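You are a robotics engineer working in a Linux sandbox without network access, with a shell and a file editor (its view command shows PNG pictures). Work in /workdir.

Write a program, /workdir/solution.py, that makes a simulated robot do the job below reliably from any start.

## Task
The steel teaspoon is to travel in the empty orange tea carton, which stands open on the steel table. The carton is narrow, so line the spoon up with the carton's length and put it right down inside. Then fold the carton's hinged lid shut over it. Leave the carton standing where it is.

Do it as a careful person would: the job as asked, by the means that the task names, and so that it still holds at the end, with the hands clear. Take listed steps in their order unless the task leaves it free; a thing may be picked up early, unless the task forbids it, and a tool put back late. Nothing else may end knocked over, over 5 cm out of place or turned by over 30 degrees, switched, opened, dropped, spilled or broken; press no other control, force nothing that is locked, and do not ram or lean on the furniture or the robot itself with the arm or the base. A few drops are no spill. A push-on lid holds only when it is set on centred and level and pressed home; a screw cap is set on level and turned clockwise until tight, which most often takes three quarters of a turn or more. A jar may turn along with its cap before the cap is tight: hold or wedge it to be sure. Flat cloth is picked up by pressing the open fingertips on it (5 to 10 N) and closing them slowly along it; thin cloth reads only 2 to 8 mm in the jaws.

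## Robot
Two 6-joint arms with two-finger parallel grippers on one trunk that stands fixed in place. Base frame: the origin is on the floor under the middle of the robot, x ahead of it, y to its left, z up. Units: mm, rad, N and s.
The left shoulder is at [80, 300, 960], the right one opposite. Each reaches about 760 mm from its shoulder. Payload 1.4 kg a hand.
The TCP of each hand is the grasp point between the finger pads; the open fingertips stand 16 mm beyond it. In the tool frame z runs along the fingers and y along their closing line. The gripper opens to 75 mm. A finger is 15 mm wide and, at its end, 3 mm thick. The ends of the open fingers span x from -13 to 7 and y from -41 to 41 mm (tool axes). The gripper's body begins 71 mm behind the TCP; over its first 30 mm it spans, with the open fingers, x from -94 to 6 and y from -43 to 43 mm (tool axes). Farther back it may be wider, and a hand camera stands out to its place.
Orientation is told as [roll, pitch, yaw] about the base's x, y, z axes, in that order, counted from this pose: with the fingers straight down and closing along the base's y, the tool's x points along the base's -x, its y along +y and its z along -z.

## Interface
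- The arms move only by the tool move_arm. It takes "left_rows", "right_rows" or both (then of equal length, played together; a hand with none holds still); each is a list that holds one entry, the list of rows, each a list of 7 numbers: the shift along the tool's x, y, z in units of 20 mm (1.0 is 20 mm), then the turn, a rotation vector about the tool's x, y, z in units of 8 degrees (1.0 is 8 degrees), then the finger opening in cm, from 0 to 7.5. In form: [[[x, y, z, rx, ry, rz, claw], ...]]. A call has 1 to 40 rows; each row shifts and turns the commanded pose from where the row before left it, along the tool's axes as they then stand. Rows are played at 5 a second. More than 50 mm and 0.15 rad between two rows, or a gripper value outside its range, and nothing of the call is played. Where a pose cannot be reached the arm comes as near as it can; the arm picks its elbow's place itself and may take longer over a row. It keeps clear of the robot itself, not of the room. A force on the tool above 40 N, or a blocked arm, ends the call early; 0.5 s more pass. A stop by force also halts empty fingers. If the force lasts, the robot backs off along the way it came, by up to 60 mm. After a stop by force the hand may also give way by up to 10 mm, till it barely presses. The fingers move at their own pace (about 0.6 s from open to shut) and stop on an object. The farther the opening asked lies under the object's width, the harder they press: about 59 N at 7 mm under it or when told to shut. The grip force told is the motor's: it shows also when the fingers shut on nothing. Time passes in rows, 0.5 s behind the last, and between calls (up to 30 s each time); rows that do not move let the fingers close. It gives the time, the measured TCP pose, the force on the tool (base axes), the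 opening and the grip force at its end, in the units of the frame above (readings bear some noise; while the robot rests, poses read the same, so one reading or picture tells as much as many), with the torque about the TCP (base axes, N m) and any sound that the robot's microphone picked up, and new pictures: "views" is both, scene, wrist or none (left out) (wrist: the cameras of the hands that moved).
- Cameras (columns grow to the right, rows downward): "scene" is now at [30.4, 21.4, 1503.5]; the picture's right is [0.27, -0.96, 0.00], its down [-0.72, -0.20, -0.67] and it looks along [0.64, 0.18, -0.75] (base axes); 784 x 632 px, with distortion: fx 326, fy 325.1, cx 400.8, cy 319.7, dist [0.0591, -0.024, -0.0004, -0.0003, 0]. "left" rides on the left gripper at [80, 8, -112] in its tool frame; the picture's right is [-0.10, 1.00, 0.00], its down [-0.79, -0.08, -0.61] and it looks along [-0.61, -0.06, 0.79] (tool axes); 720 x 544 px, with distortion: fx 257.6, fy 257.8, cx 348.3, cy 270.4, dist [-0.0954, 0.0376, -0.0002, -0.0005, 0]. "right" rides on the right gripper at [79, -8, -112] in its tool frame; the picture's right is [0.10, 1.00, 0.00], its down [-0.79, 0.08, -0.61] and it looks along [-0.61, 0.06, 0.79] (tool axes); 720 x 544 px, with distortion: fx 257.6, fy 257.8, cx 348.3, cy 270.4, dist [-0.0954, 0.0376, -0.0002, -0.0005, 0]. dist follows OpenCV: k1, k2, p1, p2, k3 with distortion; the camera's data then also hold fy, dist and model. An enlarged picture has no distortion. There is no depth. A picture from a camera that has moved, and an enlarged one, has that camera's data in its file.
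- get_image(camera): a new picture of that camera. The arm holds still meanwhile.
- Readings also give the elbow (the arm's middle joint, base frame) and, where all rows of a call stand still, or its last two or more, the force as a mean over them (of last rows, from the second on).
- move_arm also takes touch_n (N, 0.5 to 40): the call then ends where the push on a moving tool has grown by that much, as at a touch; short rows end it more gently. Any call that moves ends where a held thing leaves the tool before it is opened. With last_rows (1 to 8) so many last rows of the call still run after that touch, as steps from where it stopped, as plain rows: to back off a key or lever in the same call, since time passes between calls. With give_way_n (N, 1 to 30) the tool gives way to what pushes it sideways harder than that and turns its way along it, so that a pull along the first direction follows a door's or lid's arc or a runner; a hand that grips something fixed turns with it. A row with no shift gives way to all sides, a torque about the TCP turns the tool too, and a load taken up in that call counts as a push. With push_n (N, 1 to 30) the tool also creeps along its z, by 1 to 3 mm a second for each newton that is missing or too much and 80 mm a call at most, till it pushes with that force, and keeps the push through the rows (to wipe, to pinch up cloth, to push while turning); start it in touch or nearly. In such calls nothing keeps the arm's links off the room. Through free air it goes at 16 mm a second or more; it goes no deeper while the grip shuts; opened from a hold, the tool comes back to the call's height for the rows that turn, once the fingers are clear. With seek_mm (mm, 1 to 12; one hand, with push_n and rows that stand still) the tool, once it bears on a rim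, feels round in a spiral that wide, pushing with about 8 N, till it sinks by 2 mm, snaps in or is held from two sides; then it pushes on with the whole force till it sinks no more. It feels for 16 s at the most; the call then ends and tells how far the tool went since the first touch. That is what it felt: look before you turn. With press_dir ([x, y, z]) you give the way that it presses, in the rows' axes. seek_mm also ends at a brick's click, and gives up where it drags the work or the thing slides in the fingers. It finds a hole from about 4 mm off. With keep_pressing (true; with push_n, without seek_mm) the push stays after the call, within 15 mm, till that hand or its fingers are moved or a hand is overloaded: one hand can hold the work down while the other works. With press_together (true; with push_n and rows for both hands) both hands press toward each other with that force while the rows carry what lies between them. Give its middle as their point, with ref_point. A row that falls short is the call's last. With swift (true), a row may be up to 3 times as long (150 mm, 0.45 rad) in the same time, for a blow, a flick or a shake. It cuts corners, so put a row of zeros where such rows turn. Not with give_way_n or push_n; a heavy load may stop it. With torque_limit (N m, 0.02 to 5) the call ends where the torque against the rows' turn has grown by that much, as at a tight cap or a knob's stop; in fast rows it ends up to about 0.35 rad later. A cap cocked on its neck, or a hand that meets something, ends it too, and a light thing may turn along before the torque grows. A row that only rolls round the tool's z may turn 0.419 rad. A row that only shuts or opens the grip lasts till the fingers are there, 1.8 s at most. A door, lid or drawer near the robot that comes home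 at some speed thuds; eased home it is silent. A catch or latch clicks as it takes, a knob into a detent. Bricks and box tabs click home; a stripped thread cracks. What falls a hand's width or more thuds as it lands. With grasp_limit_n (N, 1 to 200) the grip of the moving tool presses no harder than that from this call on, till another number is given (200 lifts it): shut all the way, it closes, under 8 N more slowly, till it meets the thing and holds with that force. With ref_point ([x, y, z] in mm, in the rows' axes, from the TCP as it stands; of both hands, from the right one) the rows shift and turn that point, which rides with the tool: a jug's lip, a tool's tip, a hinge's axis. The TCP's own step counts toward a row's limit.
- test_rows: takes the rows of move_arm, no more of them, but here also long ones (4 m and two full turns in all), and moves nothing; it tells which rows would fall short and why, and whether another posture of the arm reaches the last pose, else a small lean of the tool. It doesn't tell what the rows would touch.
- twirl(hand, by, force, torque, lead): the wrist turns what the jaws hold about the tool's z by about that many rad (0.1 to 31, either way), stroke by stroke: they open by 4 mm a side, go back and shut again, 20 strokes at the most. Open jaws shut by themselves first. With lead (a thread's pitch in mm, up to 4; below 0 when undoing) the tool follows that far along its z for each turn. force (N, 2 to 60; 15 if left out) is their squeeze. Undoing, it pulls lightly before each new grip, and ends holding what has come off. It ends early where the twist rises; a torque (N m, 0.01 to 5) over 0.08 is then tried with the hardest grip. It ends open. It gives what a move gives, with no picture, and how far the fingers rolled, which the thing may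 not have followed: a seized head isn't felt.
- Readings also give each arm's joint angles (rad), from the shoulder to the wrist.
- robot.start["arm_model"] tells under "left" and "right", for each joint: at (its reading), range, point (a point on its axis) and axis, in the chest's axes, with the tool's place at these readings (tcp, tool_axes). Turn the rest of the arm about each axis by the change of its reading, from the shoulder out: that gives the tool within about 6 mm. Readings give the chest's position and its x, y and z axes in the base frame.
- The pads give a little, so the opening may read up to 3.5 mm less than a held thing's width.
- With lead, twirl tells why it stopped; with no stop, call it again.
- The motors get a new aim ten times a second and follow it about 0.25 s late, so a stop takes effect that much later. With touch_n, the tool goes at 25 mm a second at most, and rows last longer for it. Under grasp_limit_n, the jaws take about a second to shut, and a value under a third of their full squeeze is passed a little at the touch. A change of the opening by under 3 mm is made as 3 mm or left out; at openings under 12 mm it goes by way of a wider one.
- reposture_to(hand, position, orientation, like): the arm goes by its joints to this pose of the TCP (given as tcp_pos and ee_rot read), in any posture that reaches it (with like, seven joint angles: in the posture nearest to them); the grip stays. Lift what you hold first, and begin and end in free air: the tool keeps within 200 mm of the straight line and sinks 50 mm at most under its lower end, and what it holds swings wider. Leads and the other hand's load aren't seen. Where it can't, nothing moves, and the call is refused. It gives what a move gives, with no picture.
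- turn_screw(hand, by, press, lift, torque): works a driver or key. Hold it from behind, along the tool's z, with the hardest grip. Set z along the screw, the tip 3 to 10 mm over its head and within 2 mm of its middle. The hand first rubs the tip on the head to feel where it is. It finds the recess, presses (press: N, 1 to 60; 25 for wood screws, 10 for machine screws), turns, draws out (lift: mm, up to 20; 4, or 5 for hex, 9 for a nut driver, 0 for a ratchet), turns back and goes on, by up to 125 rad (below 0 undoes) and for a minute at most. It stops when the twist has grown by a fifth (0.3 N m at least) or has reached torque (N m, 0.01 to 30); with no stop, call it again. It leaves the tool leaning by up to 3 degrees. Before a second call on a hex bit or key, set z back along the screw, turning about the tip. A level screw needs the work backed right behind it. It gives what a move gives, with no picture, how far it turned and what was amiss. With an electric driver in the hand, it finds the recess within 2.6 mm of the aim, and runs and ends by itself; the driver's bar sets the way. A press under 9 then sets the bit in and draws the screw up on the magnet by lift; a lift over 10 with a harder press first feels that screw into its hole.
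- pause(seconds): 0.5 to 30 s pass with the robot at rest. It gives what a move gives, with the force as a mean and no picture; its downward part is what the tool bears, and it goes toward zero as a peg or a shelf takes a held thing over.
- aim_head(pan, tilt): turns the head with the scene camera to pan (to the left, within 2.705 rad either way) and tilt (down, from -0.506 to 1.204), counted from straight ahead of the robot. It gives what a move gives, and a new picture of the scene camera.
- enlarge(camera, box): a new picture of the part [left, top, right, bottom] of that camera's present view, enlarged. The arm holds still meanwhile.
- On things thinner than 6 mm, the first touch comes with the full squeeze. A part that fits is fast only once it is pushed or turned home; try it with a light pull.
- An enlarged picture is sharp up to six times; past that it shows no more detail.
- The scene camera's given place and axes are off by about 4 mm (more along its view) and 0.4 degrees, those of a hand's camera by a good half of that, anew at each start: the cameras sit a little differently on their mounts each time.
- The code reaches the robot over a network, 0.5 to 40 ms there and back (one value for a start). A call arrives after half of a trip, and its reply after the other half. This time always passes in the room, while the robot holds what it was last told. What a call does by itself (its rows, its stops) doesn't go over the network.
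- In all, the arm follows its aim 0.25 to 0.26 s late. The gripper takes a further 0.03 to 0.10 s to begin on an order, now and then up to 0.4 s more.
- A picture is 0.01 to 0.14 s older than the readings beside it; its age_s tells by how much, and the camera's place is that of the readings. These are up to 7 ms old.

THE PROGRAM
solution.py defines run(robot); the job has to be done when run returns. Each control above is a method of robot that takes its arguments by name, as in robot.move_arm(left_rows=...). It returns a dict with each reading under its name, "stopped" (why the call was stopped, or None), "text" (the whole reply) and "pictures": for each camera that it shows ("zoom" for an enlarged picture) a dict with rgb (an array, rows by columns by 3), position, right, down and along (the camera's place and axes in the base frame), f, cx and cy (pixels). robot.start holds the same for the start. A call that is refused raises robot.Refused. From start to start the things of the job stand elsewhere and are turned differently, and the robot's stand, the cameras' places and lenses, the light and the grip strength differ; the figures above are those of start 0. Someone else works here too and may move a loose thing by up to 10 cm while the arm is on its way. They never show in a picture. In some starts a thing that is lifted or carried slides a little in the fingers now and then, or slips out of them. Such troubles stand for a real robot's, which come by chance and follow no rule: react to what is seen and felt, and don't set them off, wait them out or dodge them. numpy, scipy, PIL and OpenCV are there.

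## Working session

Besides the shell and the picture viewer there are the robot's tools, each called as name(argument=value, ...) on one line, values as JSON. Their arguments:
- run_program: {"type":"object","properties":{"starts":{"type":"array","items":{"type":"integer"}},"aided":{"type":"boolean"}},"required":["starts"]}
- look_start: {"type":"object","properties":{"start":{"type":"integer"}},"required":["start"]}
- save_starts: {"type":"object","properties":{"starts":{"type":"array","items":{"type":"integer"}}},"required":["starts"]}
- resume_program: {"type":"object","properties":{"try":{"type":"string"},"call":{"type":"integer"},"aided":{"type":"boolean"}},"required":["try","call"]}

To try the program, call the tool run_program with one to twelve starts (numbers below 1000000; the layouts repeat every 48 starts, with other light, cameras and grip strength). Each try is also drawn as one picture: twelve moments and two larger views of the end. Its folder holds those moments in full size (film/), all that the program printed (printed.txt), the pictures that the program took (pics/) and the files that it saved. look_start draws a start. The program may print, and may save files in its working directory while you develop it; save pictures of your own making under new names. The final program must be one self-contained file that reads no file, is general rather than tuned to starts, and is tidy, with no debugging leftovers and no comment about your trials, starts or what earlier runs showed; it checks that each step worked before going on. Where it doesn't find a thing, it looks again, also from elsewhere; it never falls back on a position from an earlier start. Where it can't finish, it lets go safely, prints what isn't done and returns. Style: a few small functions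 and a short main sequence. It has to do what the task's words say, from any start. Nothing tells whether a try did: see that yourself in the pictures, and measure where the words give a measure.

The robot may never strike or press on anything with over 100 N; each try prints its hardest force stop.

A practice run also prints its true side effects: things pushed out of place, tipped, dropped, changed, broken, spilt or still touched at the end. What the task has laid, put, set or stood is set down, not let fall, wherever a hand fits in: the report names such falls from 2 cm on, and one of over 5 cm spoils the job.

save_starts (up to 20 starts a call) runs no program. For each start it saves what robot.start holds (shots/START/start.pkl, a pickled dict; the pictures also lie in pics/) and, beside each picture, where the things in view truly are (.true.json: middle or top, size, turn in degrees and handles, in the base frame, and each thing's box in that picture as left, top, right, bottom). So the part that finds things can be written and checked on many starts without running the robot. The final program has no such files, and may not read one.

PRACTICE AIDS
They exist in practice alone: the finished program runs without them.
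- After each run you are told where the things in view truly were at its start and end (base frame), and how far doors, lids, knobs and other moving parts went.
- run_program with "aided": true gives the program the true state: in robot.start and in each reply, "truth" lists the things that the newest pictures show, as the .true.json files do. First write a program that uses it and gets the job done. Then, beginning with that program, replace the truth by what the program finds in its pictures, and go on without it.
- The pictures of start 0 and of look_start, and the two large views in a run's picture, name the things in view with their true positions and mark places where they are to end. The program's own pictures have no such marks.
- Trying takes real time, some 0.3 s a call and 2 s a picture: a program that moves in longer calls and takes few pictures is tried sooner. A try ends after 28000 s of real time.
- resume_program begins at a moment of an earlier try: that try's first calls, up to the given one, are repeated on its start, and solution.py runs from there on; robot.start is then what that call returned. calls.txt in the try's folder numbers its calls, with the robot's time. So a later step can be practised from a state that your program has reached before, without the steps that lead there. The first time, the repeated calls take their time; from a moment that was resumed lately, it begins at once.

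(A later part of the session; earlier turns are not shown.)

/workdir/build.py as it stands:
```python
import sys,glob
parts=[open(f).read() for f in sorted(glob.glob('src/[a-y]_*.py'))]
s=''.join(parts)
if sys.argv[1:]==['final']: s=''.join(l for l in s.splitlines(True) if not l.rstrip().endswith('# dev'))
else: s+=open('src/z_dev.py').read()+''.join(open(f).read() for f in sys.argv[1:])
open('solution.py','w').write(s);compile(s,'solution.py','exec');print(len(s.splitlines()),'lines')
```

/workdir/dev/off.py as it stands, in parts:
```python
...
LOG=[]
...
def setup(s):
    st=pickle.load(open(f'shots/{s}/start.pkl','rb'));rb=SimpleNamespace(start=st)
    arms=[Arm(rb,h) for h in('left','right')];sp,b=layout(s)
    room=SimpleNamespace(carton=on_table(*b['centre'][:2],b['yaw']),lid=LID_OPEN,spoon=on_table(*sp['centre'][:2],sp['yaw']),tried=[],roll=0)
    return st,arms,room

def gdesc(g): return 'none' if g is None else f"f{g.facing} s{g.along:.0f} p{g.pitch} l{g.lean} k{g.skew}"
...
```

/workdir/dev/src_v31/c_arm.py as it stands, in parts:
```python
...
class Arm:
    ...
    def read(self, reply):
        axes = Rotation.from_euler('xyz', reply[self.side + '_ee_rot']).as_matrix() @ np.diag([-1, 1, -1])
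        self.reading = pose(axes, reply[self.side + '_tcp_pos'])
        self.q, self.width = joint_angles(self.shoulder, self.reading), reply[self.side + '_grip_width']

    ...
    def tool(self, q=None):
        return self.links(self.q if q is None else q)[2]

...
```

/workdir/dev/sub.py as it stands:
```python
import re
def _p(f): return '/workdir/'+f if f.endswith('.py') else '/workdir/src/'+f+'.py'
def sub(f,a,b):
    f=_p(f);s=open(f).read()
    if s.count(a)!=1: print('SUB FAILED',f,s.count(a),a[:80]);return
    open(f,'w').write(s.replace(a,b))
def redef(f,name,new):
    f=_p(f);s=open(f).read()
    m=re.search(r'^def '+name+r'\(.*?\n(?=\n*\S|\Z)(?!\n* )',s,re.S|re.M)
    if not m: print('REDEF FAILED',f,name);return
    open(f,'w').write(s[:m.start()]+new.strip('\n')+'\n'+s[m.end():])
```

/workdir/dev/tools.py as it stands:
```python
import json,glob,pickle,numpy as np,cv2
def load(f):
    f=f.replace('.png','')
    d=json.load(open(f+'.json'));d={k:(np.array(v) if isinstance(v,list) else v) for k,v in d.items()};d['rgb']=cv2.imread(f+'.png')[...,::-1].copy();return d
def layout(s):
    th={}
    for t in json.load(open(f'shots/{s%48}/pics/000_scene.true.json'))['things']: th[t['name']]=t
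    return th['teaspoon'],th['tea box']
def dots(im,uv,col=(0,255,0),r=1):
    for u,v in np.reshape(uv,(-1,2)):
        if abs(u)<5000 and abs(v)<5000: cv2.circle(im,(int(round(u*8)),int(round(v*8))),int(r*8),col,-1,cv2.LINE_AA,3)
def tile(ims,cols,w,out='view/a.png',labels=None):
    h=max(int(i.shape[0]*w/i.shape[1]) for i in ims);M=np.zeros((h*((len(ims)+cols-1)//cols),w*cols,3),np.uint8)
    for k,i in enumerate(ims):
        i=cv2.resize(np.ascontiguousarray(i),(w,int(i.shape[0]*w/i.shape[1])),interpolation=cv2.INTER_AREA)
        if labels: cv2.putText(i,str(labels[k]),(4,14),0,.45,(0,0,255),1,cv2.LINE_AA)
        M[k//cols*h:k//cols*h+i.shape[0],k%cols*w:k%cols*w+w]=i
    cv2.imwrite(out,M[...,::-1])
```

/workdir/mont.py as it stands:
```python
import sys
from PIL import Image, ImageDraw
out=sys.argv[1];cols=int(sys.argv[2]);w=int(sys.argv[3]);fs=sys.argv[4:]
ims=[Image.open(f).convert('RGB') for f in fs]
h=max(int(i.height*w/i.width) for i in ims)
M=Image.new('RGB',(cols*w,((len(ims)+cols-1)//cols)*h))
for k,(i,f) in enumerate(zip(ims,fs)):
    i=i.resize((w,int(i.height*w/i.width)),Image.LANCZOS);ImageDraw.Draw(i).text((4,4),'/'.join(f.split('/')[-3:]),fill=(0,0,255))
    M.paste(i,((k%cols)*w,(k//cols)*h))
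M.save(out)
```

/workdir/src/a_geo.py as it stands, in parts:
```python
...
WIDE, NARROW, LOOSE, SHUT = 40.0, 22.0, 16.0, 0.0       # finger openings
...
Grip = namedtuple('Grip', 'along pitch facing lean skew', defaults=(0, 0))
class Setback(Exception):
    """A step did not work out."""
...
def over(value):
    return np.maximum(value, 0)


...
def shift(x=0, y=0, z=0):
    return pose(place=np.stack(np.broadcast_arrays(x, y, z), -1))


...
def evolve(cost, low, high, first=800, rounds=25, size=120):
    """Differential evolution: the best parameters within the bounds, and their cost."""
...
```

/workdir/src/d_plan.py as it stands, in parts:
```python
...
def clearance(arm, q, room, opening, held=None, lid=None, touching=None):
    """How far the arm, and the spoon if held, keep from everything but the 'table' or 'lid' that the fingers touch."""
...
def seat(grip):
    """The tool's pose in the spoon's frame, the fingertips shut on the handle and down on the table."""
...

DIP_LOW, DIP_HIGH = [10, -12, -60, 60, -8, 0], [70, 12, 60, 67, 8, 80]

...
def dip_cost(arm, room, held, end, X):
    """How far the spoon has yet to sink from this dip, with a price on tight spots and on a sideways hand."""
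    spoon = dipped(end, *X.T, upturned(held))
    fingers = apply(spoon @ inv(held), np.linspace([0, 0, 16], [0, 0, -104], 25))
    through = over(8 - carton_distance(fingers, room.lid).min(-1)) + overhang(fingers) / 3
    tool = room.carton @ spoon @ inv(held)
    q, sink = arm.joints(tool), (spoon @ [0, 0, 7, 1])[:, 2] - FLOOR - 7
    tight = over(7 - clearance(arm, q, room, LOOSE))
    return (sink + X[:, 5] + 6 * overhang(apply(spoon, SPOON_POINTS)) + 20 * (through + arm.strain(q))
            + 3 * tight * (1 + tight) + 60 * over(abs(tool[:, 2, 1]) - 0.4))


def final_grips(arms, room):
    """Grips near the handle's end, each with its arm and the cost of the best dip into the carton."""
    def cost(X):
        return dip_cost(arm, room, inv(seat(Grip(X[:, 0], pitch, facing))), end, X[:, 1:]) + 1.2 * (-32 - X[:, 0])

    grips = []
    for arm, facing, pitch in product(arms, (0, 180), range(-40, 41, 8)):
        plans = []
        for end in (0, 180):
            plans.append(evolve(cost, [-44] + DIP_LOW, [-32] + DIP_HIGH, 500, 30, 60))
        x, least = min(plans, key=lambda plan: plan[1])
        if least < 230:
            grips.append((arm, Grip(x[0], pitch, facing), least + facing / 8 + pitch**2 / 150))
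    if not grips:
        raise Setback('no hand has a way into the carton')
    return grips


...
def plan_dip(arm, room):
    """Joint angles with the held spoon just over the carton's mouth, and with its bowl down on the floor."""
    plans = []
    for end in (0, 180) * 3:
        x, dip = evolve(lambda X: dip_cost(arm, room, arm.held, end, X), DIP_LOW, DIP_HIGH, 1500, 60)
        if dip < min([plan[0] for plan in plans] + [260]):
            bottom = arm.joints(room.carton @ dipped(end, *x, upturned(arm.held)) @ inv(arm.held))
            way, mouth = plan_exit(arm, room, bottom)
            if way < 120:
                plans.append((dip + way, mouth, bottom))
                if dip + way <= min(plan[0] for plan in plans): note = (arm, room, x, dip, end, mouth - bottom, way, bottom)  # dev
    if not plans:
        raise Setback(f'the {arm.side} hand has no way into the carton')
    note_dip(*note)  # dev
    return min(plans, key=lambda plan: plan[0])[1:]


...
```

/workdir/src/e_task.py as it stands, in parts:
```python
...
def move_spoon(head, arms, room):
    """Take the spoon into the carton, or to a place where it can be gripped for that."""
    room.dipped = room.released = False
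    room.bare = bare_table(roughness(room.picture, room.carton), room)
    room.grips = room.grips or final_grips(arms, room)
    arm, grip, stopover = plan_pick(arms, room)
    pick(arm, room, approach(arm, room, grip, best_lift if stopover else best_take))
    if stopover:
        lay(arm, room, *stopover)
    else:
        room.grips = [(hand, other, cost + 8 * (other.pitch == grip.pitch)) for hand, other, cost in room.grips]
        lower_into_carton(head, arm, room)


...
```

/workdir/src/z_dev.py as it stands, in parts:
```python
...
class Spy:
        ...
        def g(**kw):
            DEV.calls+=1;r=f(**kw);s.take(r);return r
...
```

run_program(starts=[120,69,65,81,95,51,138,64], aided=true)

```text
start 120: the program ran to its end; ended at 403 s after 262 calls; force stops 0; side effects: none; picture: runs/033_start120/film.png
truly, at the start (base frame, mm): teaspoon middle [673.0, -21.0, 911.0], turned -179.0 degrees; tea box middle [514.0, 42.0, 954.0], turned 127.0 degrees; tea box lid middle [484.0, 20.0, 1036.0], turned to 105.0 degrees (shut 0.0, open 105.0); red jar lid middle [648.0, 361.0, 907.0], turned -90.0 degrees; can opener head middle [345.0, 643.0, 917.0], slid to -0.0 (shut 0.0, open 100.0)
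truly, at the end (base frame, mm): teaspoon middle [483.0, -17.0, 915.0], turned 116.0 degrees; tea box middle [489.0, -11.0, 954.0], turned 121.0 degrees; tea box lid middle [491.0, -9.0, 1005.0], turned to -0.0 degrees (shut 0.0, open 105.0); can opener crank middle [253.0, 643.0, 1017.0], turned to 0.0 degrees (shut 0.0, open 360.0); red jar lid middle [648.0, 361.0, 907.0], turned -90.0 degrees; can opener head middle [345.0, 643.0, 917.0], slid to -0.0 (shut 0.0, open 100.0)
truly, parts that move: tea box lid turns from 0 (shut) to 105 (open) degrees: 105 at the start, -0 to 105 on the way, -0 at the end; can opener head slides from 0 (shut) to 100 (open) mm: -0 at the start, -0 to -0 on the way, -0 at the end; can opener crank turns from 0 (shut) to 360 (open) degrees: 0 at the start, 0 to 0 on the way, 0 at the end; silver drive wheel turns from 0 (shut) to 360 (open) degrees: 0 at the start, 0 to 0 on the way, 0 at the end
! the carton has been moved | STAGE 225 r f0 s12 p48 l7 k45 | ! the spoon slipped | STAGE 182 r f0 s12 p48 l21 k30 | PICK 79 l f0 s-44 p24 l-14 k0 | ! the spoon is not held by its edges | PICK 67 l f0 s-38 p16 l14 k0 | DIP 55/4 | DIP 46/5 | in [-1.0, 8.0, 11.0] 13 | FOLD r 0 | DONE lid 0.0 | cpu 78 calls 262

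start 69: the program ran to its end; ended at 358 s after 233 calls; force stops 0; side effects: none; picture: runs/033_start69/film.png
truly, at the start (base frame, mm): teaspoon middle [495.0, -163.0, 911.0], turned -125.0 degrees; tea box middle [725.0, 6.0, 954.0], turned 139.0 degrees; tea box lid middle [700.0, -22.0, 1036.0], turned to 105.0 degrees (shut 0.0, open 105.0); red jar lid middle [628.0, 400.0, 907.0], turned -90.0 degrees; can opener head middle [245.0, 643.0, 917.0], slid to -0.0 (shut 0.0, open 100.0)
truly, at the end (base frame, mm): teaspoon middle [729.0, 3.0, 915.0], turned 135.0 degrees; tea box middle [729.0, 6.0, 954.0], turned 140.0 degrees; tea box lid middle [731.0, 9.0, 1005.0], turned to -0.0 degrees (shut 0.0, open 105.0); silver drive wheel middle [270.0, 643.0, 953.0], turned to 0.0 degrees (shut 0.0, open 360.0); can opener crank middle [153.0, 643.0, 1017.0], turned to 0.0 degrees (shut 0.0, open 360.0); red jar lid middle [628.0, 400.0, 907.0], turned -90.0 degrees; can opener head middle [245.0, 643.0, 917.0], slid to -0.0 (shut 0.0, open 100.0)
truly, parts that move: tea box lid turns from 0 (shut) to 105 (open) degrees: 105 at the start, -0 to 105 on the way, -0 at the end; can opener head slides from 0 (shut) to 100 (open) mm: -0 at the start, -0 to -0 on the way, -0 at the end; silver drive wheel turns from 0 (shut) to 360 (open) degrees: 0 at the start, 0 to 0 on the way, 0 at the end; can opener crank turns from 0 (shut) to 360 (open) degrees: 0 at the start, 0 to 0 on the way, 0 at the end
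STAGE 107 r f0 s1 p24 l0 k0 | PICK 60 l f0 s-33 p8 l0 k0 | ! the spoon slipped | PICK 92 l f0 s-44 p24 l-7 k0 | DIP 59/4 | DIP 58/4 | in [-1.0, 3.0, 11.0] 13 | FOLD r 2 | FOLD r 0 | FOLD r 0 | DONE lid 3.0 | cpu 59 calls 233

start 65: the program ran to its end; ended at 297 s after 190 calls; force stops 0; side effects: none; picture: runs/033_start65/film.png
truly, at the start (base frame, mm): teaspoon middle [580.0, -127.0, 911.0], turned 28.0 degrees; tea box middle [761.0, 46.0, 954.0], turned 151.0 degrees; tea box lid middle [742.0, 14.0, 1036.0], turned to 105.0 degrees (shut 0.0, open 105.0); silver drive wheel middle [270.0, 593.0, 953.0], turned to 0.0 degrees (shut 0.0, open 360.0); can opener head middle [245.0, 593.0, 917.0], slid to -0.0 (shut 0.0, open 100.0); red jar lid middle [668.0, 350.0, 907.0], turned -90.0 degrees
truly, at the end (base frame, mm): tea box middle [764.0, 44.0, 954.0], turned 151.0 degrees; tea box lid middle [765.0, 47.0, 1005.0], turned to -0.0 degrees (shut 0.0, open 105.0); can opener crank middle [153.0, 593.0, 1017.0], turned to 0.0 degrees (shut 0.0, open 360.0); can opener head middle [245.0, 593.0, 917.0], slid to -0.0 (shut 0.0, open 100.0); red jar lid middle [668.0, 350.0, 907.0], turned -90.0 degrees
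truly, parts that move: tea box lid turns from 0 (shut) to 105 (open) degrees: 105 at the start, -0 to 105 on the way, -0 at the end; silver drive wheel turns from 0 (shut) to 360 (open) degrees: 0 at the start, 0 to 0 on the way, 0 at the end; can opener head slides from 0 (shut) to 100 (open) mm: -0 at the start, -0 to -0 on the way, -0 at the end; can opener crank turns from 0 (shut) to 360 (open) degrees: 0 at the start, 0 to 0 on the way, 0 at the end
STAGE 107 r f180 s1 p-32 l0 k0 | STAGE 93 l f180 s1 p0 l0 k0 | PICK 62 l f0 s-32 p8 l14 k0 | DIP 59/5 | in [-3.0, 10.0, 11.0] 13 | FOLD l 6 | DONE lid 0.0 | cpu 47 calls 190

start 81: the program ran to its end; ended at 388 s after 244 calls; force stops 0; side effects: none; picture: runs/033_start81/film.png
truly, at the start (base frame, mm): teaspoon middle [631.0, -124.0, 911.0], turned 116.0 degrees; tea box middle [581.0, 59.0, 954.0], turned 14.0 degrees; tea box lid middle [572.0, 95.0, 1036.0], turned to 105.0 degrees (shut 0.0, open 105.0); can opener head middle [245.0, 643.0, 917.0], slid to -0.0 (shut 0.0, open 100.0); red jar lid middle [679.0, 400.0, 907.0], turned -90.0 degrees
truly, at the end (base frame, mm): tea box middle [582.0, 58.0, 954.0], turned 14.0 degrees; tea box lid middle [583.0, 55.0, 1005.0], turned to -0.0 degrees (shut 0.0, open 105.0); can opener head middle [245.0, 643.0, 917.0], slid to -0.0 (shut 0.0, open 100.0)
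truly, parts that move: tea box lid turns from 0 (shut) to 105 (open) degrees: 105 at the start, -0 to 105 on the way, -0 at the end; can opener head slides from 0 (shut) to 100 (open) mm: -0 at the start, -0 to -0 on the way, -0 at the end; can opener crank turns from 0 (shut) to 360 (open) degrees: 0 at the start, 0 to 0 on the way, 0 at the end; silver drive wheel turns from 0 (shut) to 360 (open) degrees: 0 at the start, 0 to 0 on the way, 0 at the end
STAGE 123 r f0 s1 p32 l-21 k15 | STAGE 87 r f180 s1 p-8 l0 k0 | PICK 57 r f0 s-32 p-8 l0 k0 | ! the spoon was not caught | PICK 60 r f0 s-32 p-8 l-14 k0 | DIP 54/4 | in [3.0, -1.0, 12.0] 14 | FOLD l 0 | DONE lid 1.5 | cpu 79 calls 244

start 95: the program ran to its end; ended at 259 s after 162 calls; force stops 0; side effects: none; picture: runs/033_start95/film.png
truly, at the start (base frame, mm): teaspoon middle [689.0, -105.0, 911.0], turned -115.0 degrees; tea box middle [644.0, 63.0, 954.0], turned -97.0 degrees; tea box lid middle [681.0, 58.0, 1036.0], turned to 105.0 degrees (shut 0.0, open 105.0); can opener head middle [295.0, 643.0, 917.0], slid to -0.0 (shut 0.0, open 100.0); red jar lid middle [740.0, 400.0, 907.0], turned -90.0 degrees
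truly, at the end (base frame, mm): tea box middle [640.0, 70.0, 954.0], turned -97.0 degrees; tea box lid middle [637.0, 70.0, 1005.0], turned to -0.0 degrees (shut 0.0, open 105.0); can opener crank middle [203.0, 643.0, 1017.0], turned to 0.0 degrees (shut 0.0, open 360.0); silver drive wheel middle [320.0, 643.0, 953.0], turned to 0.0 degrees (shut 0.0, open 360.0); can opener head middle [295.0, 643.0, 917.0], slid to -0.0 (shut 0.0, open 100.0)
truly, parts that move: tea box lid turns from 0 (shut) to 105 (open) degrees: 105 at the start, -0 to 105 on the way, -0 at the end; can opener head slides from 0 (shut) to 100 (open) mm: -0 at the start, -0 to -0 on the way, -0 at the end; can opener crank turns from 0 (shut) to 360 (open) degrees: 0 at the start, 0 to 0 on the way, 0 at the end; silver drive wheel turns from 0 (shut) to 360 (open) degrees: 0 at the start, 0 to 0 on the way, 0 at the end
STAGE 126 r f0 s12 p48 l14 k-15 | PICK 63 l f0 s-32 p-24 l-14 k0 | DIP 59/3 | in [-3.0, 13.0, 11.0] 0 | FOLD r 27 | DONE lid 1.5 | cpu 46 calls 162

start 51: the program ran to its end; ended at 339 s after 220 calls; force stops 0; side effects: none; picture: runs/033_start51/film.png
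truly, at the start (base frame, mm): teaspoon middle [672.0, -182.0, 911.0], turned 128.0 degrees; tea box middle [631.0, 95.0, 954.0], turned 42.0 degrees; tea box lid middle [606.0, 123.0, 1036.0], turned to 105.0 degrees (shut 0.0, open 105.0); can opener head middle [295.0, 643.0, 917.0], slid to -0.0 (shut 0.0, open 100.0); can opener crank middle [203.0, 643.0, 1017.0], turned to 0.0 degrees (shut 0.0, open 360.0); red jar lid middle [727.0, 400.0, 907.0], turned -90.0 degrees
truly, at the end (base frame, mm): tea box middle [632.0, 97.0, 954.0], turned 42.0 degrees; tea box lid middle [635.0, 95.0, 1005.0], turned to -0.0 degrees (shut 0.0, open 105.0); can opener crank middle [203.0, 643.0, 1017.0], turned to 0.0 degrees (shut 0.0, open 360.0); can opener head middle [295.0, 643.0, 917.0], slid to -0.0 (shut 0.0, open 100.0)
truly, parts that move: tea box lid turns from 0 (shut) to 105 (open) degrees: 105 at the start, -0 to 105 on the way, -0 at the end; can opener head slides from 0 (shut) to 100 (open) mm: -0 at the start, -0 to -0 on the way, -0 at the end; can opener crank turns from 0 (shut) to 360 (open) degrees: 0 at the start, 0 to 0 on the way, 0 at the end; tap lever turns from 0 (shut) to 42 (open) degrees: 0 at the start, 0 to 0 on the way, 0 at the end; silver drive wheel turns from 0 (shut) to 360 (open) degrees: 0 at the start, 0 to 0 on the way, 0 at the end
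STAGE 114 r f0 s1 p48 l-14 k15 | ! the spoon slipped | STAGE 119 r f0 s1 p48 l-14 k15 | STAGE 91 r f0 s1 p8 l0 k0 | ! the spoon slipped | PICK 67 r f0 s-35 p16 l-14 k0 | ! the spoon is not where it was | PICK 60 r f0 s-32 p0 l-14 k0 | DIP 58/4 | in [3.0, 6.0, 11.0] 13 | FOLD l 0 | DONE lid 0.0 | cpu 66 calls 220

start 138: the program ran to its end; ended at 208 s after 137 calls; force stops 0; side effects: none; picture: runs/033_start138/film.png
truly, at the start (base frame, mm): teaspoon middle [479.0, -99.0, 911.0], turned -73.0 degrees; tea box middle [709.0, 45.0, 954.0], turned 86.0 degrees; tea box lid middle [672.0, 48.0, 1036.0], turned to 105.0 degrees (shut 0.0, open 105.0); can opener head middle [295.0, 593.0, 917.0], slid to -0.0 (shut 0.0, open 100.0); red jar lid middle [598.0, 428.0, 907.0], turned -90.0 degrees
truly, at the end (base frame, mm): tea box middle [710.0, 47.0, 954.0], turned 86.0 degrees; tea box lid middle [713.0, 47.0, 1005.0], turned to -0.0 degrees (shut 0.0, open 105.0); can opener head middle [295.0, 593.0, 917.0], slid to -0.0 (shut 0.0, open 100.0); red jar lid middle [598.0, 428.0, 907.0], turned -90.0 degrees
truly, parts that move: tea box lid turns from 0 (shut) to 105 (open) degrees: 105 at the start, -0 to 105 on the way, -0 at the end; can opener head slides from 0 (shut) to 100 (open) mm: -0 at the start, -0 to -0 on the way, -0 at the end; silver drive wheel turns from 0 (shut) to 360 (open) degrees: 0 at the start, 0 to 0 on the way, 0 at the end; can opener crank turns from 0 (shut) to 360 (open) degrees: 0 at the start, 0 to 0 on the way, 0 at the end
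PICK 214 r f0 s-44 p24 l0 k0 | ! the spoon is not where it was | PICK 220 r f0 s-39 p0 l7 k0 | DIP 191/2 | in [2.0, -6.0, 11.0] 5 | FOLD l 0 | DONE lid 0.0 | cpu 39 calls 137

start 64: the program ran to its end; ended at 260 s after 161 calls; force stops 0; side effects: none; picture: runs/033_start64/film.png
truly, at the start (base frame, mm): teaspoon middle [619.0, -24.0, 911.0], turned 81.0 degrees; tea box middle [490.0, 32.0, 954.0], turned -172.0 degrees; tea box lid middle [494.0, -5.0, 1036.0], turned to 105.0 degrees (shut 0.0, open 105.0); red jar lid middle [598.0, 338.0, 907.0], turned -90.0 degrees
truly, at the end (base frame, mm): teaspoon middle [493.0, 26.0, 915.0], turned -173.0 degrees; tea box middle [490.0, 32.0, 954.0], turned -172.0 degrees; tea box lid middle [489.0, 35.0, 1005.0], turned to -0.0 degrees (shut 0.0, open 105.0); red jar lid middle [598.0, 338.0, 907.0], turned -90.0 degrees; can opener crank middle [203.0, 693.0, 1017.0], turned to 0.0 degrees (shut 0.0, open 360.0)
truly, parts that move: tea box lid turns from 0 (shut) to 105 (open) degrees: 105 at the start, -0 to 105 on the way, -0 at the end; can opener crank turns from 0 (shut) to 360 (open) degrees: 0 at the start, 0 to 0 on the way, 0 at the end
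STAGE 122 r f180 s-42 p-48 l-7 k0 | PICK 51 l f0 s-35 p-16 l0 k0 | DIP 42/8 | in [-2.0, 6.0, 11.0] 13 | FOLD r 1 | DONE lid 1.5 | cpu 53 calls 161
```

```bash
cd /workdir && grep -v ' mv ' runs/033_start138/log.txt | grep -A14 'DIP' | cut -c1-190; echo; grep -v ' mv ' runs/033_start69/log.txt | grep -A22 'FOLD' | grep -v 'fold \|orange' | cut -c1-150 | head -20; python mont.py view/a.png 3 520 $(ls runs/033_start69/o*_carton.jpg | tail -1) runs/033_start138/o*_in.jpg $(ls runs/033_start138/pics/*_scene.png | tail -5 | head -1)
```

```text
[67] DIP 191/2
[67] 180 [70.0, 8.0, 44.0, 66.0, -3.0, 64.0] clear [5.0, 8.0, 11.0, 14.0, 18.0, 22.0, 24.0]
[71] hold o18 q0.75 w 7.5 [-1.5, 0.1, -0.8, 1.6, 4.5, -0.2] nominal err [-2.0, -5.1, -1.0] yaw -12.9 tilt est 81 true 86 | fit err [0.4, -1.8, -0.3] yaw -0.4 tilt est 86 true 86
[75] new orange 0
[79] new orange 1
[83] new orange 0
[87] new orange 0
[90] in o19 err [1.0, -2.2, -0.2] yaw -0.2 tilt est 81 true 81
[90] in [-33.0, 4.0, 138.0] 81
[94] in [2.0, -6.0, 11.0] 5
[106] carton o20 q0.77 lid 105.0 [714.1, 49.9, 897.8] [3.3, -4.9, -6.2, 0.0, 0.0, 1.6]
[106] inside view 15
[111] spoon wrist o21 q0.82 [0.49, 0.48, 0.82, 0.82] [711.5, 49.2] err [-2.7, -2.0, 1.9] yaw -0.5 tilt est 9 true 5
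[111] fold l 0 [0.0, 43.0, 104.0, -22.0, -3.0, 0.0, -0.0, 0.0]
[111] fold r 0 [0.0, 43.0, 99.0, 30.0, 64.0, 0.0, 1.0, -3.0]

[154] FOLD r 2
[159] sight right o26 q0.94 0.93 tool off [0.5, 1.2, -2.0, 0.1, 0.2, 0.2] carton [0.3, -2.1, 0.5, 0.1, 0.2, 0.3]
[176] touch [3.3, 3.5, 3.6, 3.5, 3.3] tool axes [0.6, -3.5, 0.4, 1.1, 0.2, -0.3]
[180] carton o27 q0.87 lid 6.0 [728.7, 7.7, 904.5] [1.9, -3.3, 0.5, 0.0, 0.0, -0.2]
[180] FOLD r 0
[185] sight right o28 q0.92 0.79 tool off [1.2, -1.0, -3.2, 0.8, -0.1, 0.2] carton [0.5, -0.8, -1.3, 0.8, 0.3, -0.0]
[202] touch [4.8, 4.7, 4.6, 4.4, 4.4] tool axes [-0.2, -4.5, 0.5, 1.1, 0.1, -0.8]
[207] carton o29 q0.61 lid 7.5 [736.2, 9.3, 898.8] [-3.4, -7.1, -5.2, 0.0, 0.0, -1.2]
[207] FOLD r 0
[212] sight right o30 q0.88 0.74 tool off [-0.3, -1.3, -7.4, -0.2, -4.8, 1.2] carton [-0.6, 7.7, -1.8, 4.9, 0.0, -0.0]
[229] touch [14.6, 14.7, 14.0, 14.0, 14.0] tool axes [-14.1, 0.6, -0.6, -0.1, -1.4, -0.2]
[233] carton o31 q0.81 lid 3.0 [732.1, 9.6, 903.0] [-0.1, -4.7, -1.0, 0.0, 0.0, -0.9]
[233] DONE lid 3.0
[233] cpu 59 calls 233
```

View /workdir/view/a.png

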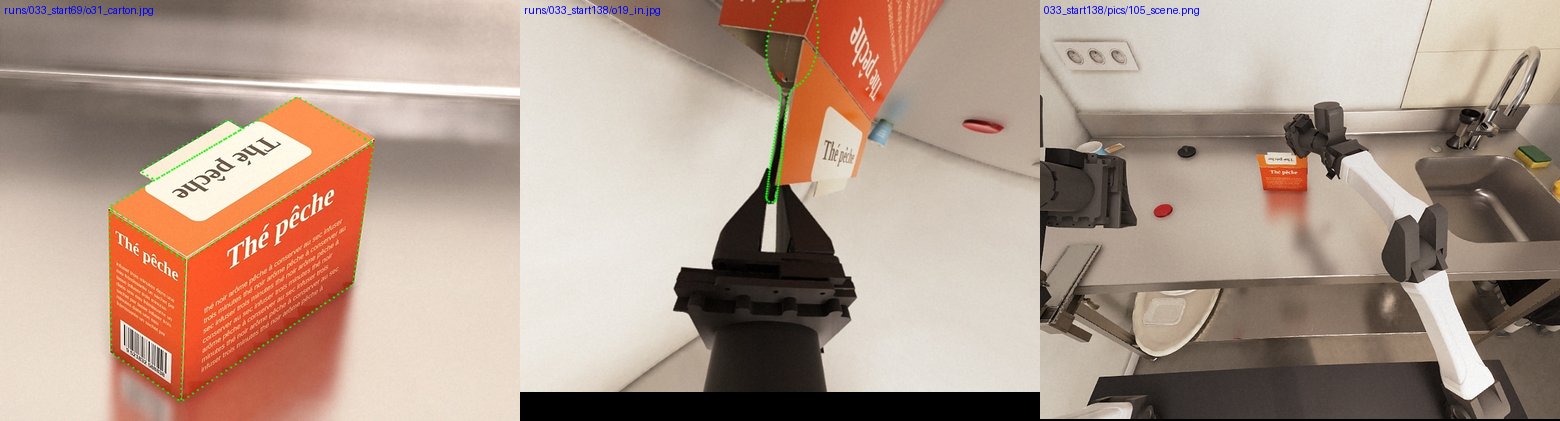

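```bash
cd /workdir && cat > dev/t_42.py <<'E'
exec(open('dev/off.py').read())
from multiprocessing import Pool
def one(a):
    s,inc,roll,yaw,amin=a
    st,arms,room=setup(s);R=[]
    for arm,facing,end in product(arms,(0,180),(0,180)):
        def cost(X): return dip_cost(arm,room,inv(seat(Grip(X[:,0],X[:,1],facing))),end,X[:,2:])
        for k in range(2):
            x,c=evolve(cost,[amin,-48,10,-yaw,-roll,60,-12,0],[-32,48,inc,yaw,roll,67,12,80],3000,80);R.append((c,arm.side[0],facing,end,x.round().astype(int).tolist()))
    R.sort();return a,[(round(r[0]),)+r[1:] for r in R[:3]]
with Pool(2) as p:
    for r in p.imap(one,[(42,70,60,12,-44),(42,80,60,12,-44),(42,70,60,12,-62),(42,80,60,12,-62),(42,80,85,25,-62),(42,85,85,25,-62)]): print(r)
E
OMP_NUM_THREADS=1 python dev/t_42.py
```

```text
((42, 70, 60, 12, -44), [(180, 'l', 0, 0, [-42, -2, 70, 11, -47, 61, -9, 59]), (182, 'r', 0, 180, [-44, 5, 70, -12, 37, 63, -11, 60]), (185, 'r', 0, 180, [-44, 10, 70, -12, 27, 65, -11, 61])])
((42, 80, 60, 12, -44), [(109, 'r', 0, 180, [-38, 16, 79, -12, 8, 66, 4, 22]), (157, 'r', 0, 180, [-44, -1, 80, -11, 29, 63, 2, 46]), (165, 'l', 0, 0, [-42, -5, 80, 12, -38, 60, -9, 50])])
((42, 70, 60, 12, -62), [(147, 'l', 0, 0, [-60, 2, 70, 12, -38, 60, 1, 42]), (147, 'r', 0, 180, [-62, 8, 70, -12, 31, 63, -12, 42]), (152, 'r', 0, 180, [-62, 10, 68, -6, 35, 66, -11, 45])])
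((42, 80, 60, 12, -62), [(129, 'l', 0, 0, [-62, -11, 80, -2, -58, 61, -12, 31]), (129, 'r', 0, 180, [-62, 7, 80, -12, 23, 64, -2, 32]), (130, 'l', 0, 0, [-62, -15, 80, 0, -60, 60, 0, 32])])
((42, 80, 85, 25, -62), [(71, 'r', 0, 180, [-42, 14, 79, -24, -2, 66, 5, 0]), (126, 'l', 0, 0, [-62, 2, 80, 20, -15, 64, 11, 30]), (127, 'r', 0, 180, [-62, 1, 80, -17, 18, 61, -11, 31])])
((42, 85, 85, 25, -62), [(68, 'r', 0, 180, [-49, 12, 85, -21, -7, 67, -8, 0]), (76, 'r', 0, 180, [-61, 5, 85, -21, 4, 64, 2, 5]), (123, 'l', 0, 0, [-62, -4, 85, 25, -19, 60, -9, 27])])
```

```bash
cd /workdir && cp -r src dev/src_v33 && cat > /tmp/ed4.py <<'E'
exec(open('dev/sub.py').read())
sub('d_plan',"DIP_LOW, DIP_HIGH = [10, -12, -60, 60, -8, 0], [70, 12, 60, 67, 8, 80]",
"DIP_LOW, DIP_HIGH = [10, -25, -60, 60, -8], [78, 25, 60, 67, 8]     # incline, yaw, roll, x, y\nGAPS = 1, 30, 80                    # a dip may end over the floor only where the hand cannot get lower")
sub('d_plan',"""            + 3 * tight * (1 + tight) + 60 * over(abs(tool[:, 2, 1]) - 0.4))""",
"""            + 3 * tight * (1 + tight) + 60 * over(abs(tool[:, 2, 1]) - 0.4)
            + 1.5 * over(X[:, 0] - 70) + 0.5 * over(abs(X[:, 1]) - 12))""")
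sub('d_plan','"""How far the spoon has yet to sink from this dip, with a price on tight spots and on a sideways hand."""',
 '"""How far the spoon has yet to sink from this dip, with a price on tight spots and on awkward angles."""')
redef('d_plan','final_grips','''
def final_grips(arms, room):
    """Grips near the handle's end, each with its arm and the cost of the best dip into the carton."""
    def cost(X):
        return dip_cost(arm, room, inv(seat(Grip(X[:, 0], pitch, facing))), end, X[:, 1:]) + 1.2 * (-32 - X[:, 0])

    grips = []
    for gap in GAPS:
        for arm, facing, pitch, end in product(arms, (0, 180), range(-40, 41, 8), (0, 180)):
            x, least = evolve(cost, [-44, *DIP_LOW, 0], [-32, *DIP_HIGH, gap], 500, 30, 60)
            if least < 130 + 1.5 * gap:
                grips.append((arm, Grip(x[0], pitch, facing), least + facing / 8 + pitch**2 / 150))
                if gap > 1 or least > 75: log('grip', arm.side[0], facing, pitch, end, r1(x, 0), f'{least:.0f}')  # dev
        if grips:
            return grips
    raise Setback('no hand has a way into the carton')
''')
sub('d_plan',"""    for end in (0, 180) * 3:
        x, dip = evolve(lambda X: dip_cost(arm, room, arm.held, end, X), DIP_LOW, DIP_HIGH, 1500, 60)
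""","""    for gap, end in product(GAPS, (0, 180) * 2):
        x, dip = evolve(lambda X: dip_cost(arm, room, arm.held, end, X), [*DIP_LOW, 0], [*DIP_HIGH, gap], 1500, 50)
""")
E
python /tmp/ed4.py; cat > dev/t_dip5.py <<'E'
exec(open('dev/off.py').read())
from multiprocessing import Pool
def log(*a,**k): pass
def r1(v,n=1): return np.round(np.asarray(v,float),n).tolist()
def note_dip(arm,room,x,c,end,way,wc,bottom): LOG.append(f"DIP {c:.0f}/{wc:.0f} {x.round().astype(int).tolist()} clr {clearance(arm,bottom,room,LOOSE,arm.held):.0f}")
def one(a):
    s,dx,dy=a
    LOG.clear();t=time.time()
    st,arms,room=setup(s);room.carton=shift(dx,dy)@room.carton
    try: G=final_grips(arms,room)
    except Setback as e: return f'{a} none'
    t1=time.time();arm,g,c=min(G,key=lambda g:g[2]);arm.held=inv(seat(g))
    try: plan_dip(arm,room)
    except Setback: LOG.append('nodip')
    return f"{a} n{len(G)} {c:.0f} {arm.side[0]} {gdesc(g)} {LOG[0]} {t1-t:.0f}+{time.time()-t1:.0f}s"
if __name__=='__main__':
    A=[(s,0,0) for s in(0,1,17,21,42,42,42,16,22,47)]+[(42,30,0),(42,-30,0),(42,0,60),(42,0,-60),(42,70,0),(17,60,0),(21,70,0),(39,90,0),(47,90,0),(22,90,0)]
    with Pool(2) as p:
        for r in p.imap(one,A): print(r)
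E
OMP_NUM_THREADS=1 python dev/t_dip5.py
```

```text
(0, 0, 0) n10 64 r f0 s-32 p0 l0 k0 DIP 62/6 [70, -11, -5, 67, 0, 0] clr 6 6+4s
(1, 0, 0) n11 63 l f0 s-32 p8 l0 k0 DIP 62/8 [68, -3, -1, 67, 2, 0] clr 6 6+4s
(17, 0, 0) n5 63 l f0 s-32 p8 l0 k0 DIP 60/5 [67, 1, 9, 65, 4, 0] clr 7 5+5s
(21, 0, 0) n6 61 l f0 s-32 p0 l0 k0 DIP 61/4 [69, 0, 5, 67, 3, 0] clr 6 6+5s
(42, 0, 0) n1 116 r f0 s-40 p16 l0 k0 DIP 101/13 [78, -25, -3, 67, 5, 0] clr 5 6+3s
(42, 0, 0) n1 116 r f0 s-40 p16 l0 k0 DIP 101/13 [78, -25, -3, 67, 5, 0] clr 5 6+3s
(42, 0, 0) n3 137 r f0 s-32 p16 l0 k0 DIP 109/9 [78, -25, -3, 66, 5, 11] clr 5 12+4s
(16, 0, 0) n32 49 l f0 s-32 p-16 l0 k0 DIP 46/5 [46, -4, 10, 67, 0, 0] clr 6 6+5s
(22, 0, 0) n32 46 l f0 s-32 p-16 l0 k0 DIP 45/5 [45, 5, -11, 67, 0, 0] clr 6 6+5s
(47, 0, 0) n35 60 r f0 s-32 p8 l0 k0 DIP 60/4 [66, -5, 7, 61, 3, 0] clr 8 7+5s
(42, 30, 0) n16 202 l f0 s-44 p8 l0 k0 DIP 186/9 [78, 12, -30, 62, 8, 54] clr 6 19+5s
(42, -30, 0) n5 84 r f0 s-42 p16 l0 k0 DIP 72/10 [73, -20, -6, 67, 3, 0] clr 6 6+5s
(42, 0, 60) n25 185 l f0 s-44 p-16 l0 k0 DIP 169/3 [76, 5, -60, 60, -8, 47] clr 5 19+5s
(42, 0, -60) n2 99 r f0 s-42 p16 l0 k0 DIP 80/11 [76, -25, -5, 67, 4, 0] clr 5 7+4s
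(42, 70, 0) n7 221 l f0 s-38 p8 l0 k0 DIP 216/3 [76, 10, -59, 60, 6, 67] clr 5 19+2s
(17, 60, 0) n3 76 l f0 s-33 p8 l0 k0 DIP 75/5 [77, -3, -10, 67, -5, 0] clr 6 6+5s
(21, 70, 0) n4 79 l f0 s-33 p8 l0 k0 DIP 75/3 [76, 12, -1, 67, -4, 0] clr 6 6+5s
(39, 90, 0) n13 66 l f0 s-34 p8 l0 k0 DIP 62/3 [69, 12, -18, 61, 1, 0] clr 7 6+5s
(47, 90, 0) n15 71 l f0 s-37 p-8 l0 k0 DIP 63/3 [70, 9, -52, 60, -1, 0] clr 7 6+5s
(22, 90, 0) n23 56 l f0 s-34 p0 l0 k0 DIP 51/4 [50, 11, -5, 63, 8, 1] clr 7 6+4s
```

```bash
cd /workdir && python build.py
```

```text
1385 lines
```

run_program(starts=[138,186,234], aided=true)

```text
start 138: the program ran to its end; ended at 208 s after 127 calls; force stops 0; side effects: none; picture: runs/034_start138/film.png
truly, at the start (base frame, mm): teaspoon middle [479.0, -99.0, 911.0], turned -73.0 degrees; tea box middle [709.0, 45.0, 954.0], turned 86.0 degrees; tea box lid middle [672.0, 48.0, 1036.0], turned to 105.0 degrees (shut 0.0, open 105.0); can opener head middle [295.0, 593.0, 917.0], slid to -0.0 (shut 0.0, open 100.0); red jar lid middle [598.0, 428.0, 907.0], turned -90.0 degrees
truly, at the end (base frame, mm): tea box middle [709.0, 48.0, 954.0], turned 86.0 degrees; tea box lid middle [713.0, 48.0, 1005.0], turned to -0.0 degrees (shut 0.0, open 105.0); can opener head middle [295.0, 593.0, 917.0], slid to -0.0 (shut 0.0, open 100.0); red jar lid middle [598.0, 428.0, 907.0], turned -90.0 degrees
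truly, parts that move: tea box lid turns from 0 (shut) to 105 (open) degrees: 105 at the start, -0 to 105 on the way, -0 at the end; can opener head slides from 0 (shut) to 100 (open) mm: -0 at the start, -0 to -0 on the way, -0 at the end; can opener crank turns from 0 (shut) to 360 (open) degrees: 0 at the start, 0 to 0 on the way, 0 at the end; silver drive wheel turns from 0 (shut) to 360 (open) degrees: 0 at the start, 0 to 0 on the way, 0 at the end; silver roller turns from 0 (shut) to 360 (open) degrees: 0 at the start, 0 to 0 on the way, 0 at the end
PICK 155 r f0 s-34 p16 l0 k0 | DIP 126/17 | DIP 141/19 | in [2.0, -12.0, 11.0] 13 | FOLD l 0 | DONE lid 0.0 | cpu 43 calls 127

start 186: the program ran to its end; ended at 224 s after 137 calls; force stops 0; side effects: none; picture: runs/034_start186/film.png
truly, at the start (base frame, mm): teaspoon middle [479.0, -99.0, 911.0], turned -73.0 degrees; tea box middle [709.0, 45.0, 954.0], turned 86.0 degrees; tea box lid middle [672.0, 48.0, 1036.0], turned to 105.0 degrees (shut 0.0, open 105.0); can opener head middle [295.0, 593.0, 917.0], slid to -0.0 (shut 0.0, open 100.0); red jar lid middle [598.0, 428.0, 907.0], turned -90.0 degrees
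truly, at the end (base frame, mm): tea box middle [709.0, 48.0, 954.0], turned 86.0 degrees; tea box lid middle [712.0, 49.0, 1005.0], turned to -0.0 degrees (shut 0.0, open 105.0); can opener crank middle [203.0, 593.0, 1017.0], turned to 0.0 degrees (shut 0.0, open 360.0); can opener head middle [295.0, 593.0, 917.0], slid to -0.0 (shut 0.0, open 100.0); red jar lid middle [598.0, 428.0, 907.0], turned -90.0 degrees
truly, parts that move: tea box lid turns from 0 (shut) to 105 (open) degrees: 105 at the start, -0 to 105 on the way, -0 at the end; can opener head slides from 0 (shut) to 100 (open) mm: -0 at the start, -0 to -0 on the way, -0 at the end; can opener crank turns from 0 (shut) to 360 (open) degrees: 0 at the start, 0 to 0 on the way, 0 at the end; silver roller turns from 0 (shut) to 360 (open) degrees: 0 at the start, 0 to 0 on the way, 0 at the end; silver drive wheel turns from 0 (shut) to 360 (open) degrees: 0 at the start, 0 to 0 on the way, 0 at the end
PICK 139 r f0 s-32 p16 l0 k0 | ! the spoon is not where it was | PICK 139 r f0 s-32 p16 l14 k0 | DIP 124/15 | in [3.0, -8.0, 11.0] 0 | FOLD l 0 | DONE lid 1.5 | cpu 46 calls 137

start 234: the program ran to its end; ended at 565 s after 415 calls; force stops 0; side effects: tea box tipped; tea box was pushed out of place; picture: runs/034_start234/film.png
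truly, at the start (base frame, mm): teaspoon middle [479.0, -99.0, 911.0], turned -73.0 degrees; tea box middle [709.0, 45.0, 954.0], turned 86.0 degrees; tea box lid middle [672.0, 48.0, 1036.0], turned to 105.0 degrees (shut 0.0, open 105.0); can opener head middle [295.0, 593.0, 917.0], slid to -0.0 (shut 0.0, open 100.0); red jar lid middle [598.0, 428.0, 907.0], turned -90.0 degrees
truly, at the end (base frame, mm): tea box middle [788.0, 41.0, 933.0], turned 86.0 degrees; tea box lid middle [871.0, 36.0, 967.0], turned to 99.2 degrees (shut 0.0, open 105.0); can opener crank middle [203.0, 593.0, 1017.0], turned to 0.0 degrees (shut 0.0, open 360.0); can opener head middle [295.0, 593.0, 917.0], slid to -0.0 (shut 0.0, open 100.0); red jar lid middle [598.0, 428.0, 907.0], turned -90.0 degrees
truly, parts that move: tea box lid turns from 0 (shut) to 105 (open) degrees: 105 at the start, 99.2 to 105 on the way, 99.2 at the end; can opener head slides from 0 (shut) to 100 (open) mm: -0 at the start, -0 to -0 on the way, -0 at the end; silver drive wheel turns from 0 (shut) to 360 (open) degrees: 0 at the start, 0 to 0 on the way, 0 at the end; can opener crank turns from 0 (shut) to 360 (open) degrees: 0 at the start, 0 to 0 on the way, 0 at the end
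Not done: the lid is not shut.
e spoon slipped | STAGE 172 r f0 s1 p0 l0 k0 | PICK 141 r f0 s-32 p16 l0 k0 | ! the spoon slipped | PICK 164 r f0 s-32 p16 l-7 k0 | DIP 144/18 | ! the spoon slipped | STAGE 180 r f0 s1 p24 l0 k0 | ! the spoon slipped | PICK 173 r f0 s-44 p24 l7 k0 | DIP 148/14 | in [2.0, -16.0, 11.0] 13 | FOLD l 0 | ! the left hand met nothing where it should hav | ! the carton was not found | ! the carton was not found | ! the carton was not found | ! the carton was not found | ! the carton was not found | ! the carton was not found | ! the carton was not found | ! the carton was not found | cpu 165 calls 415
```

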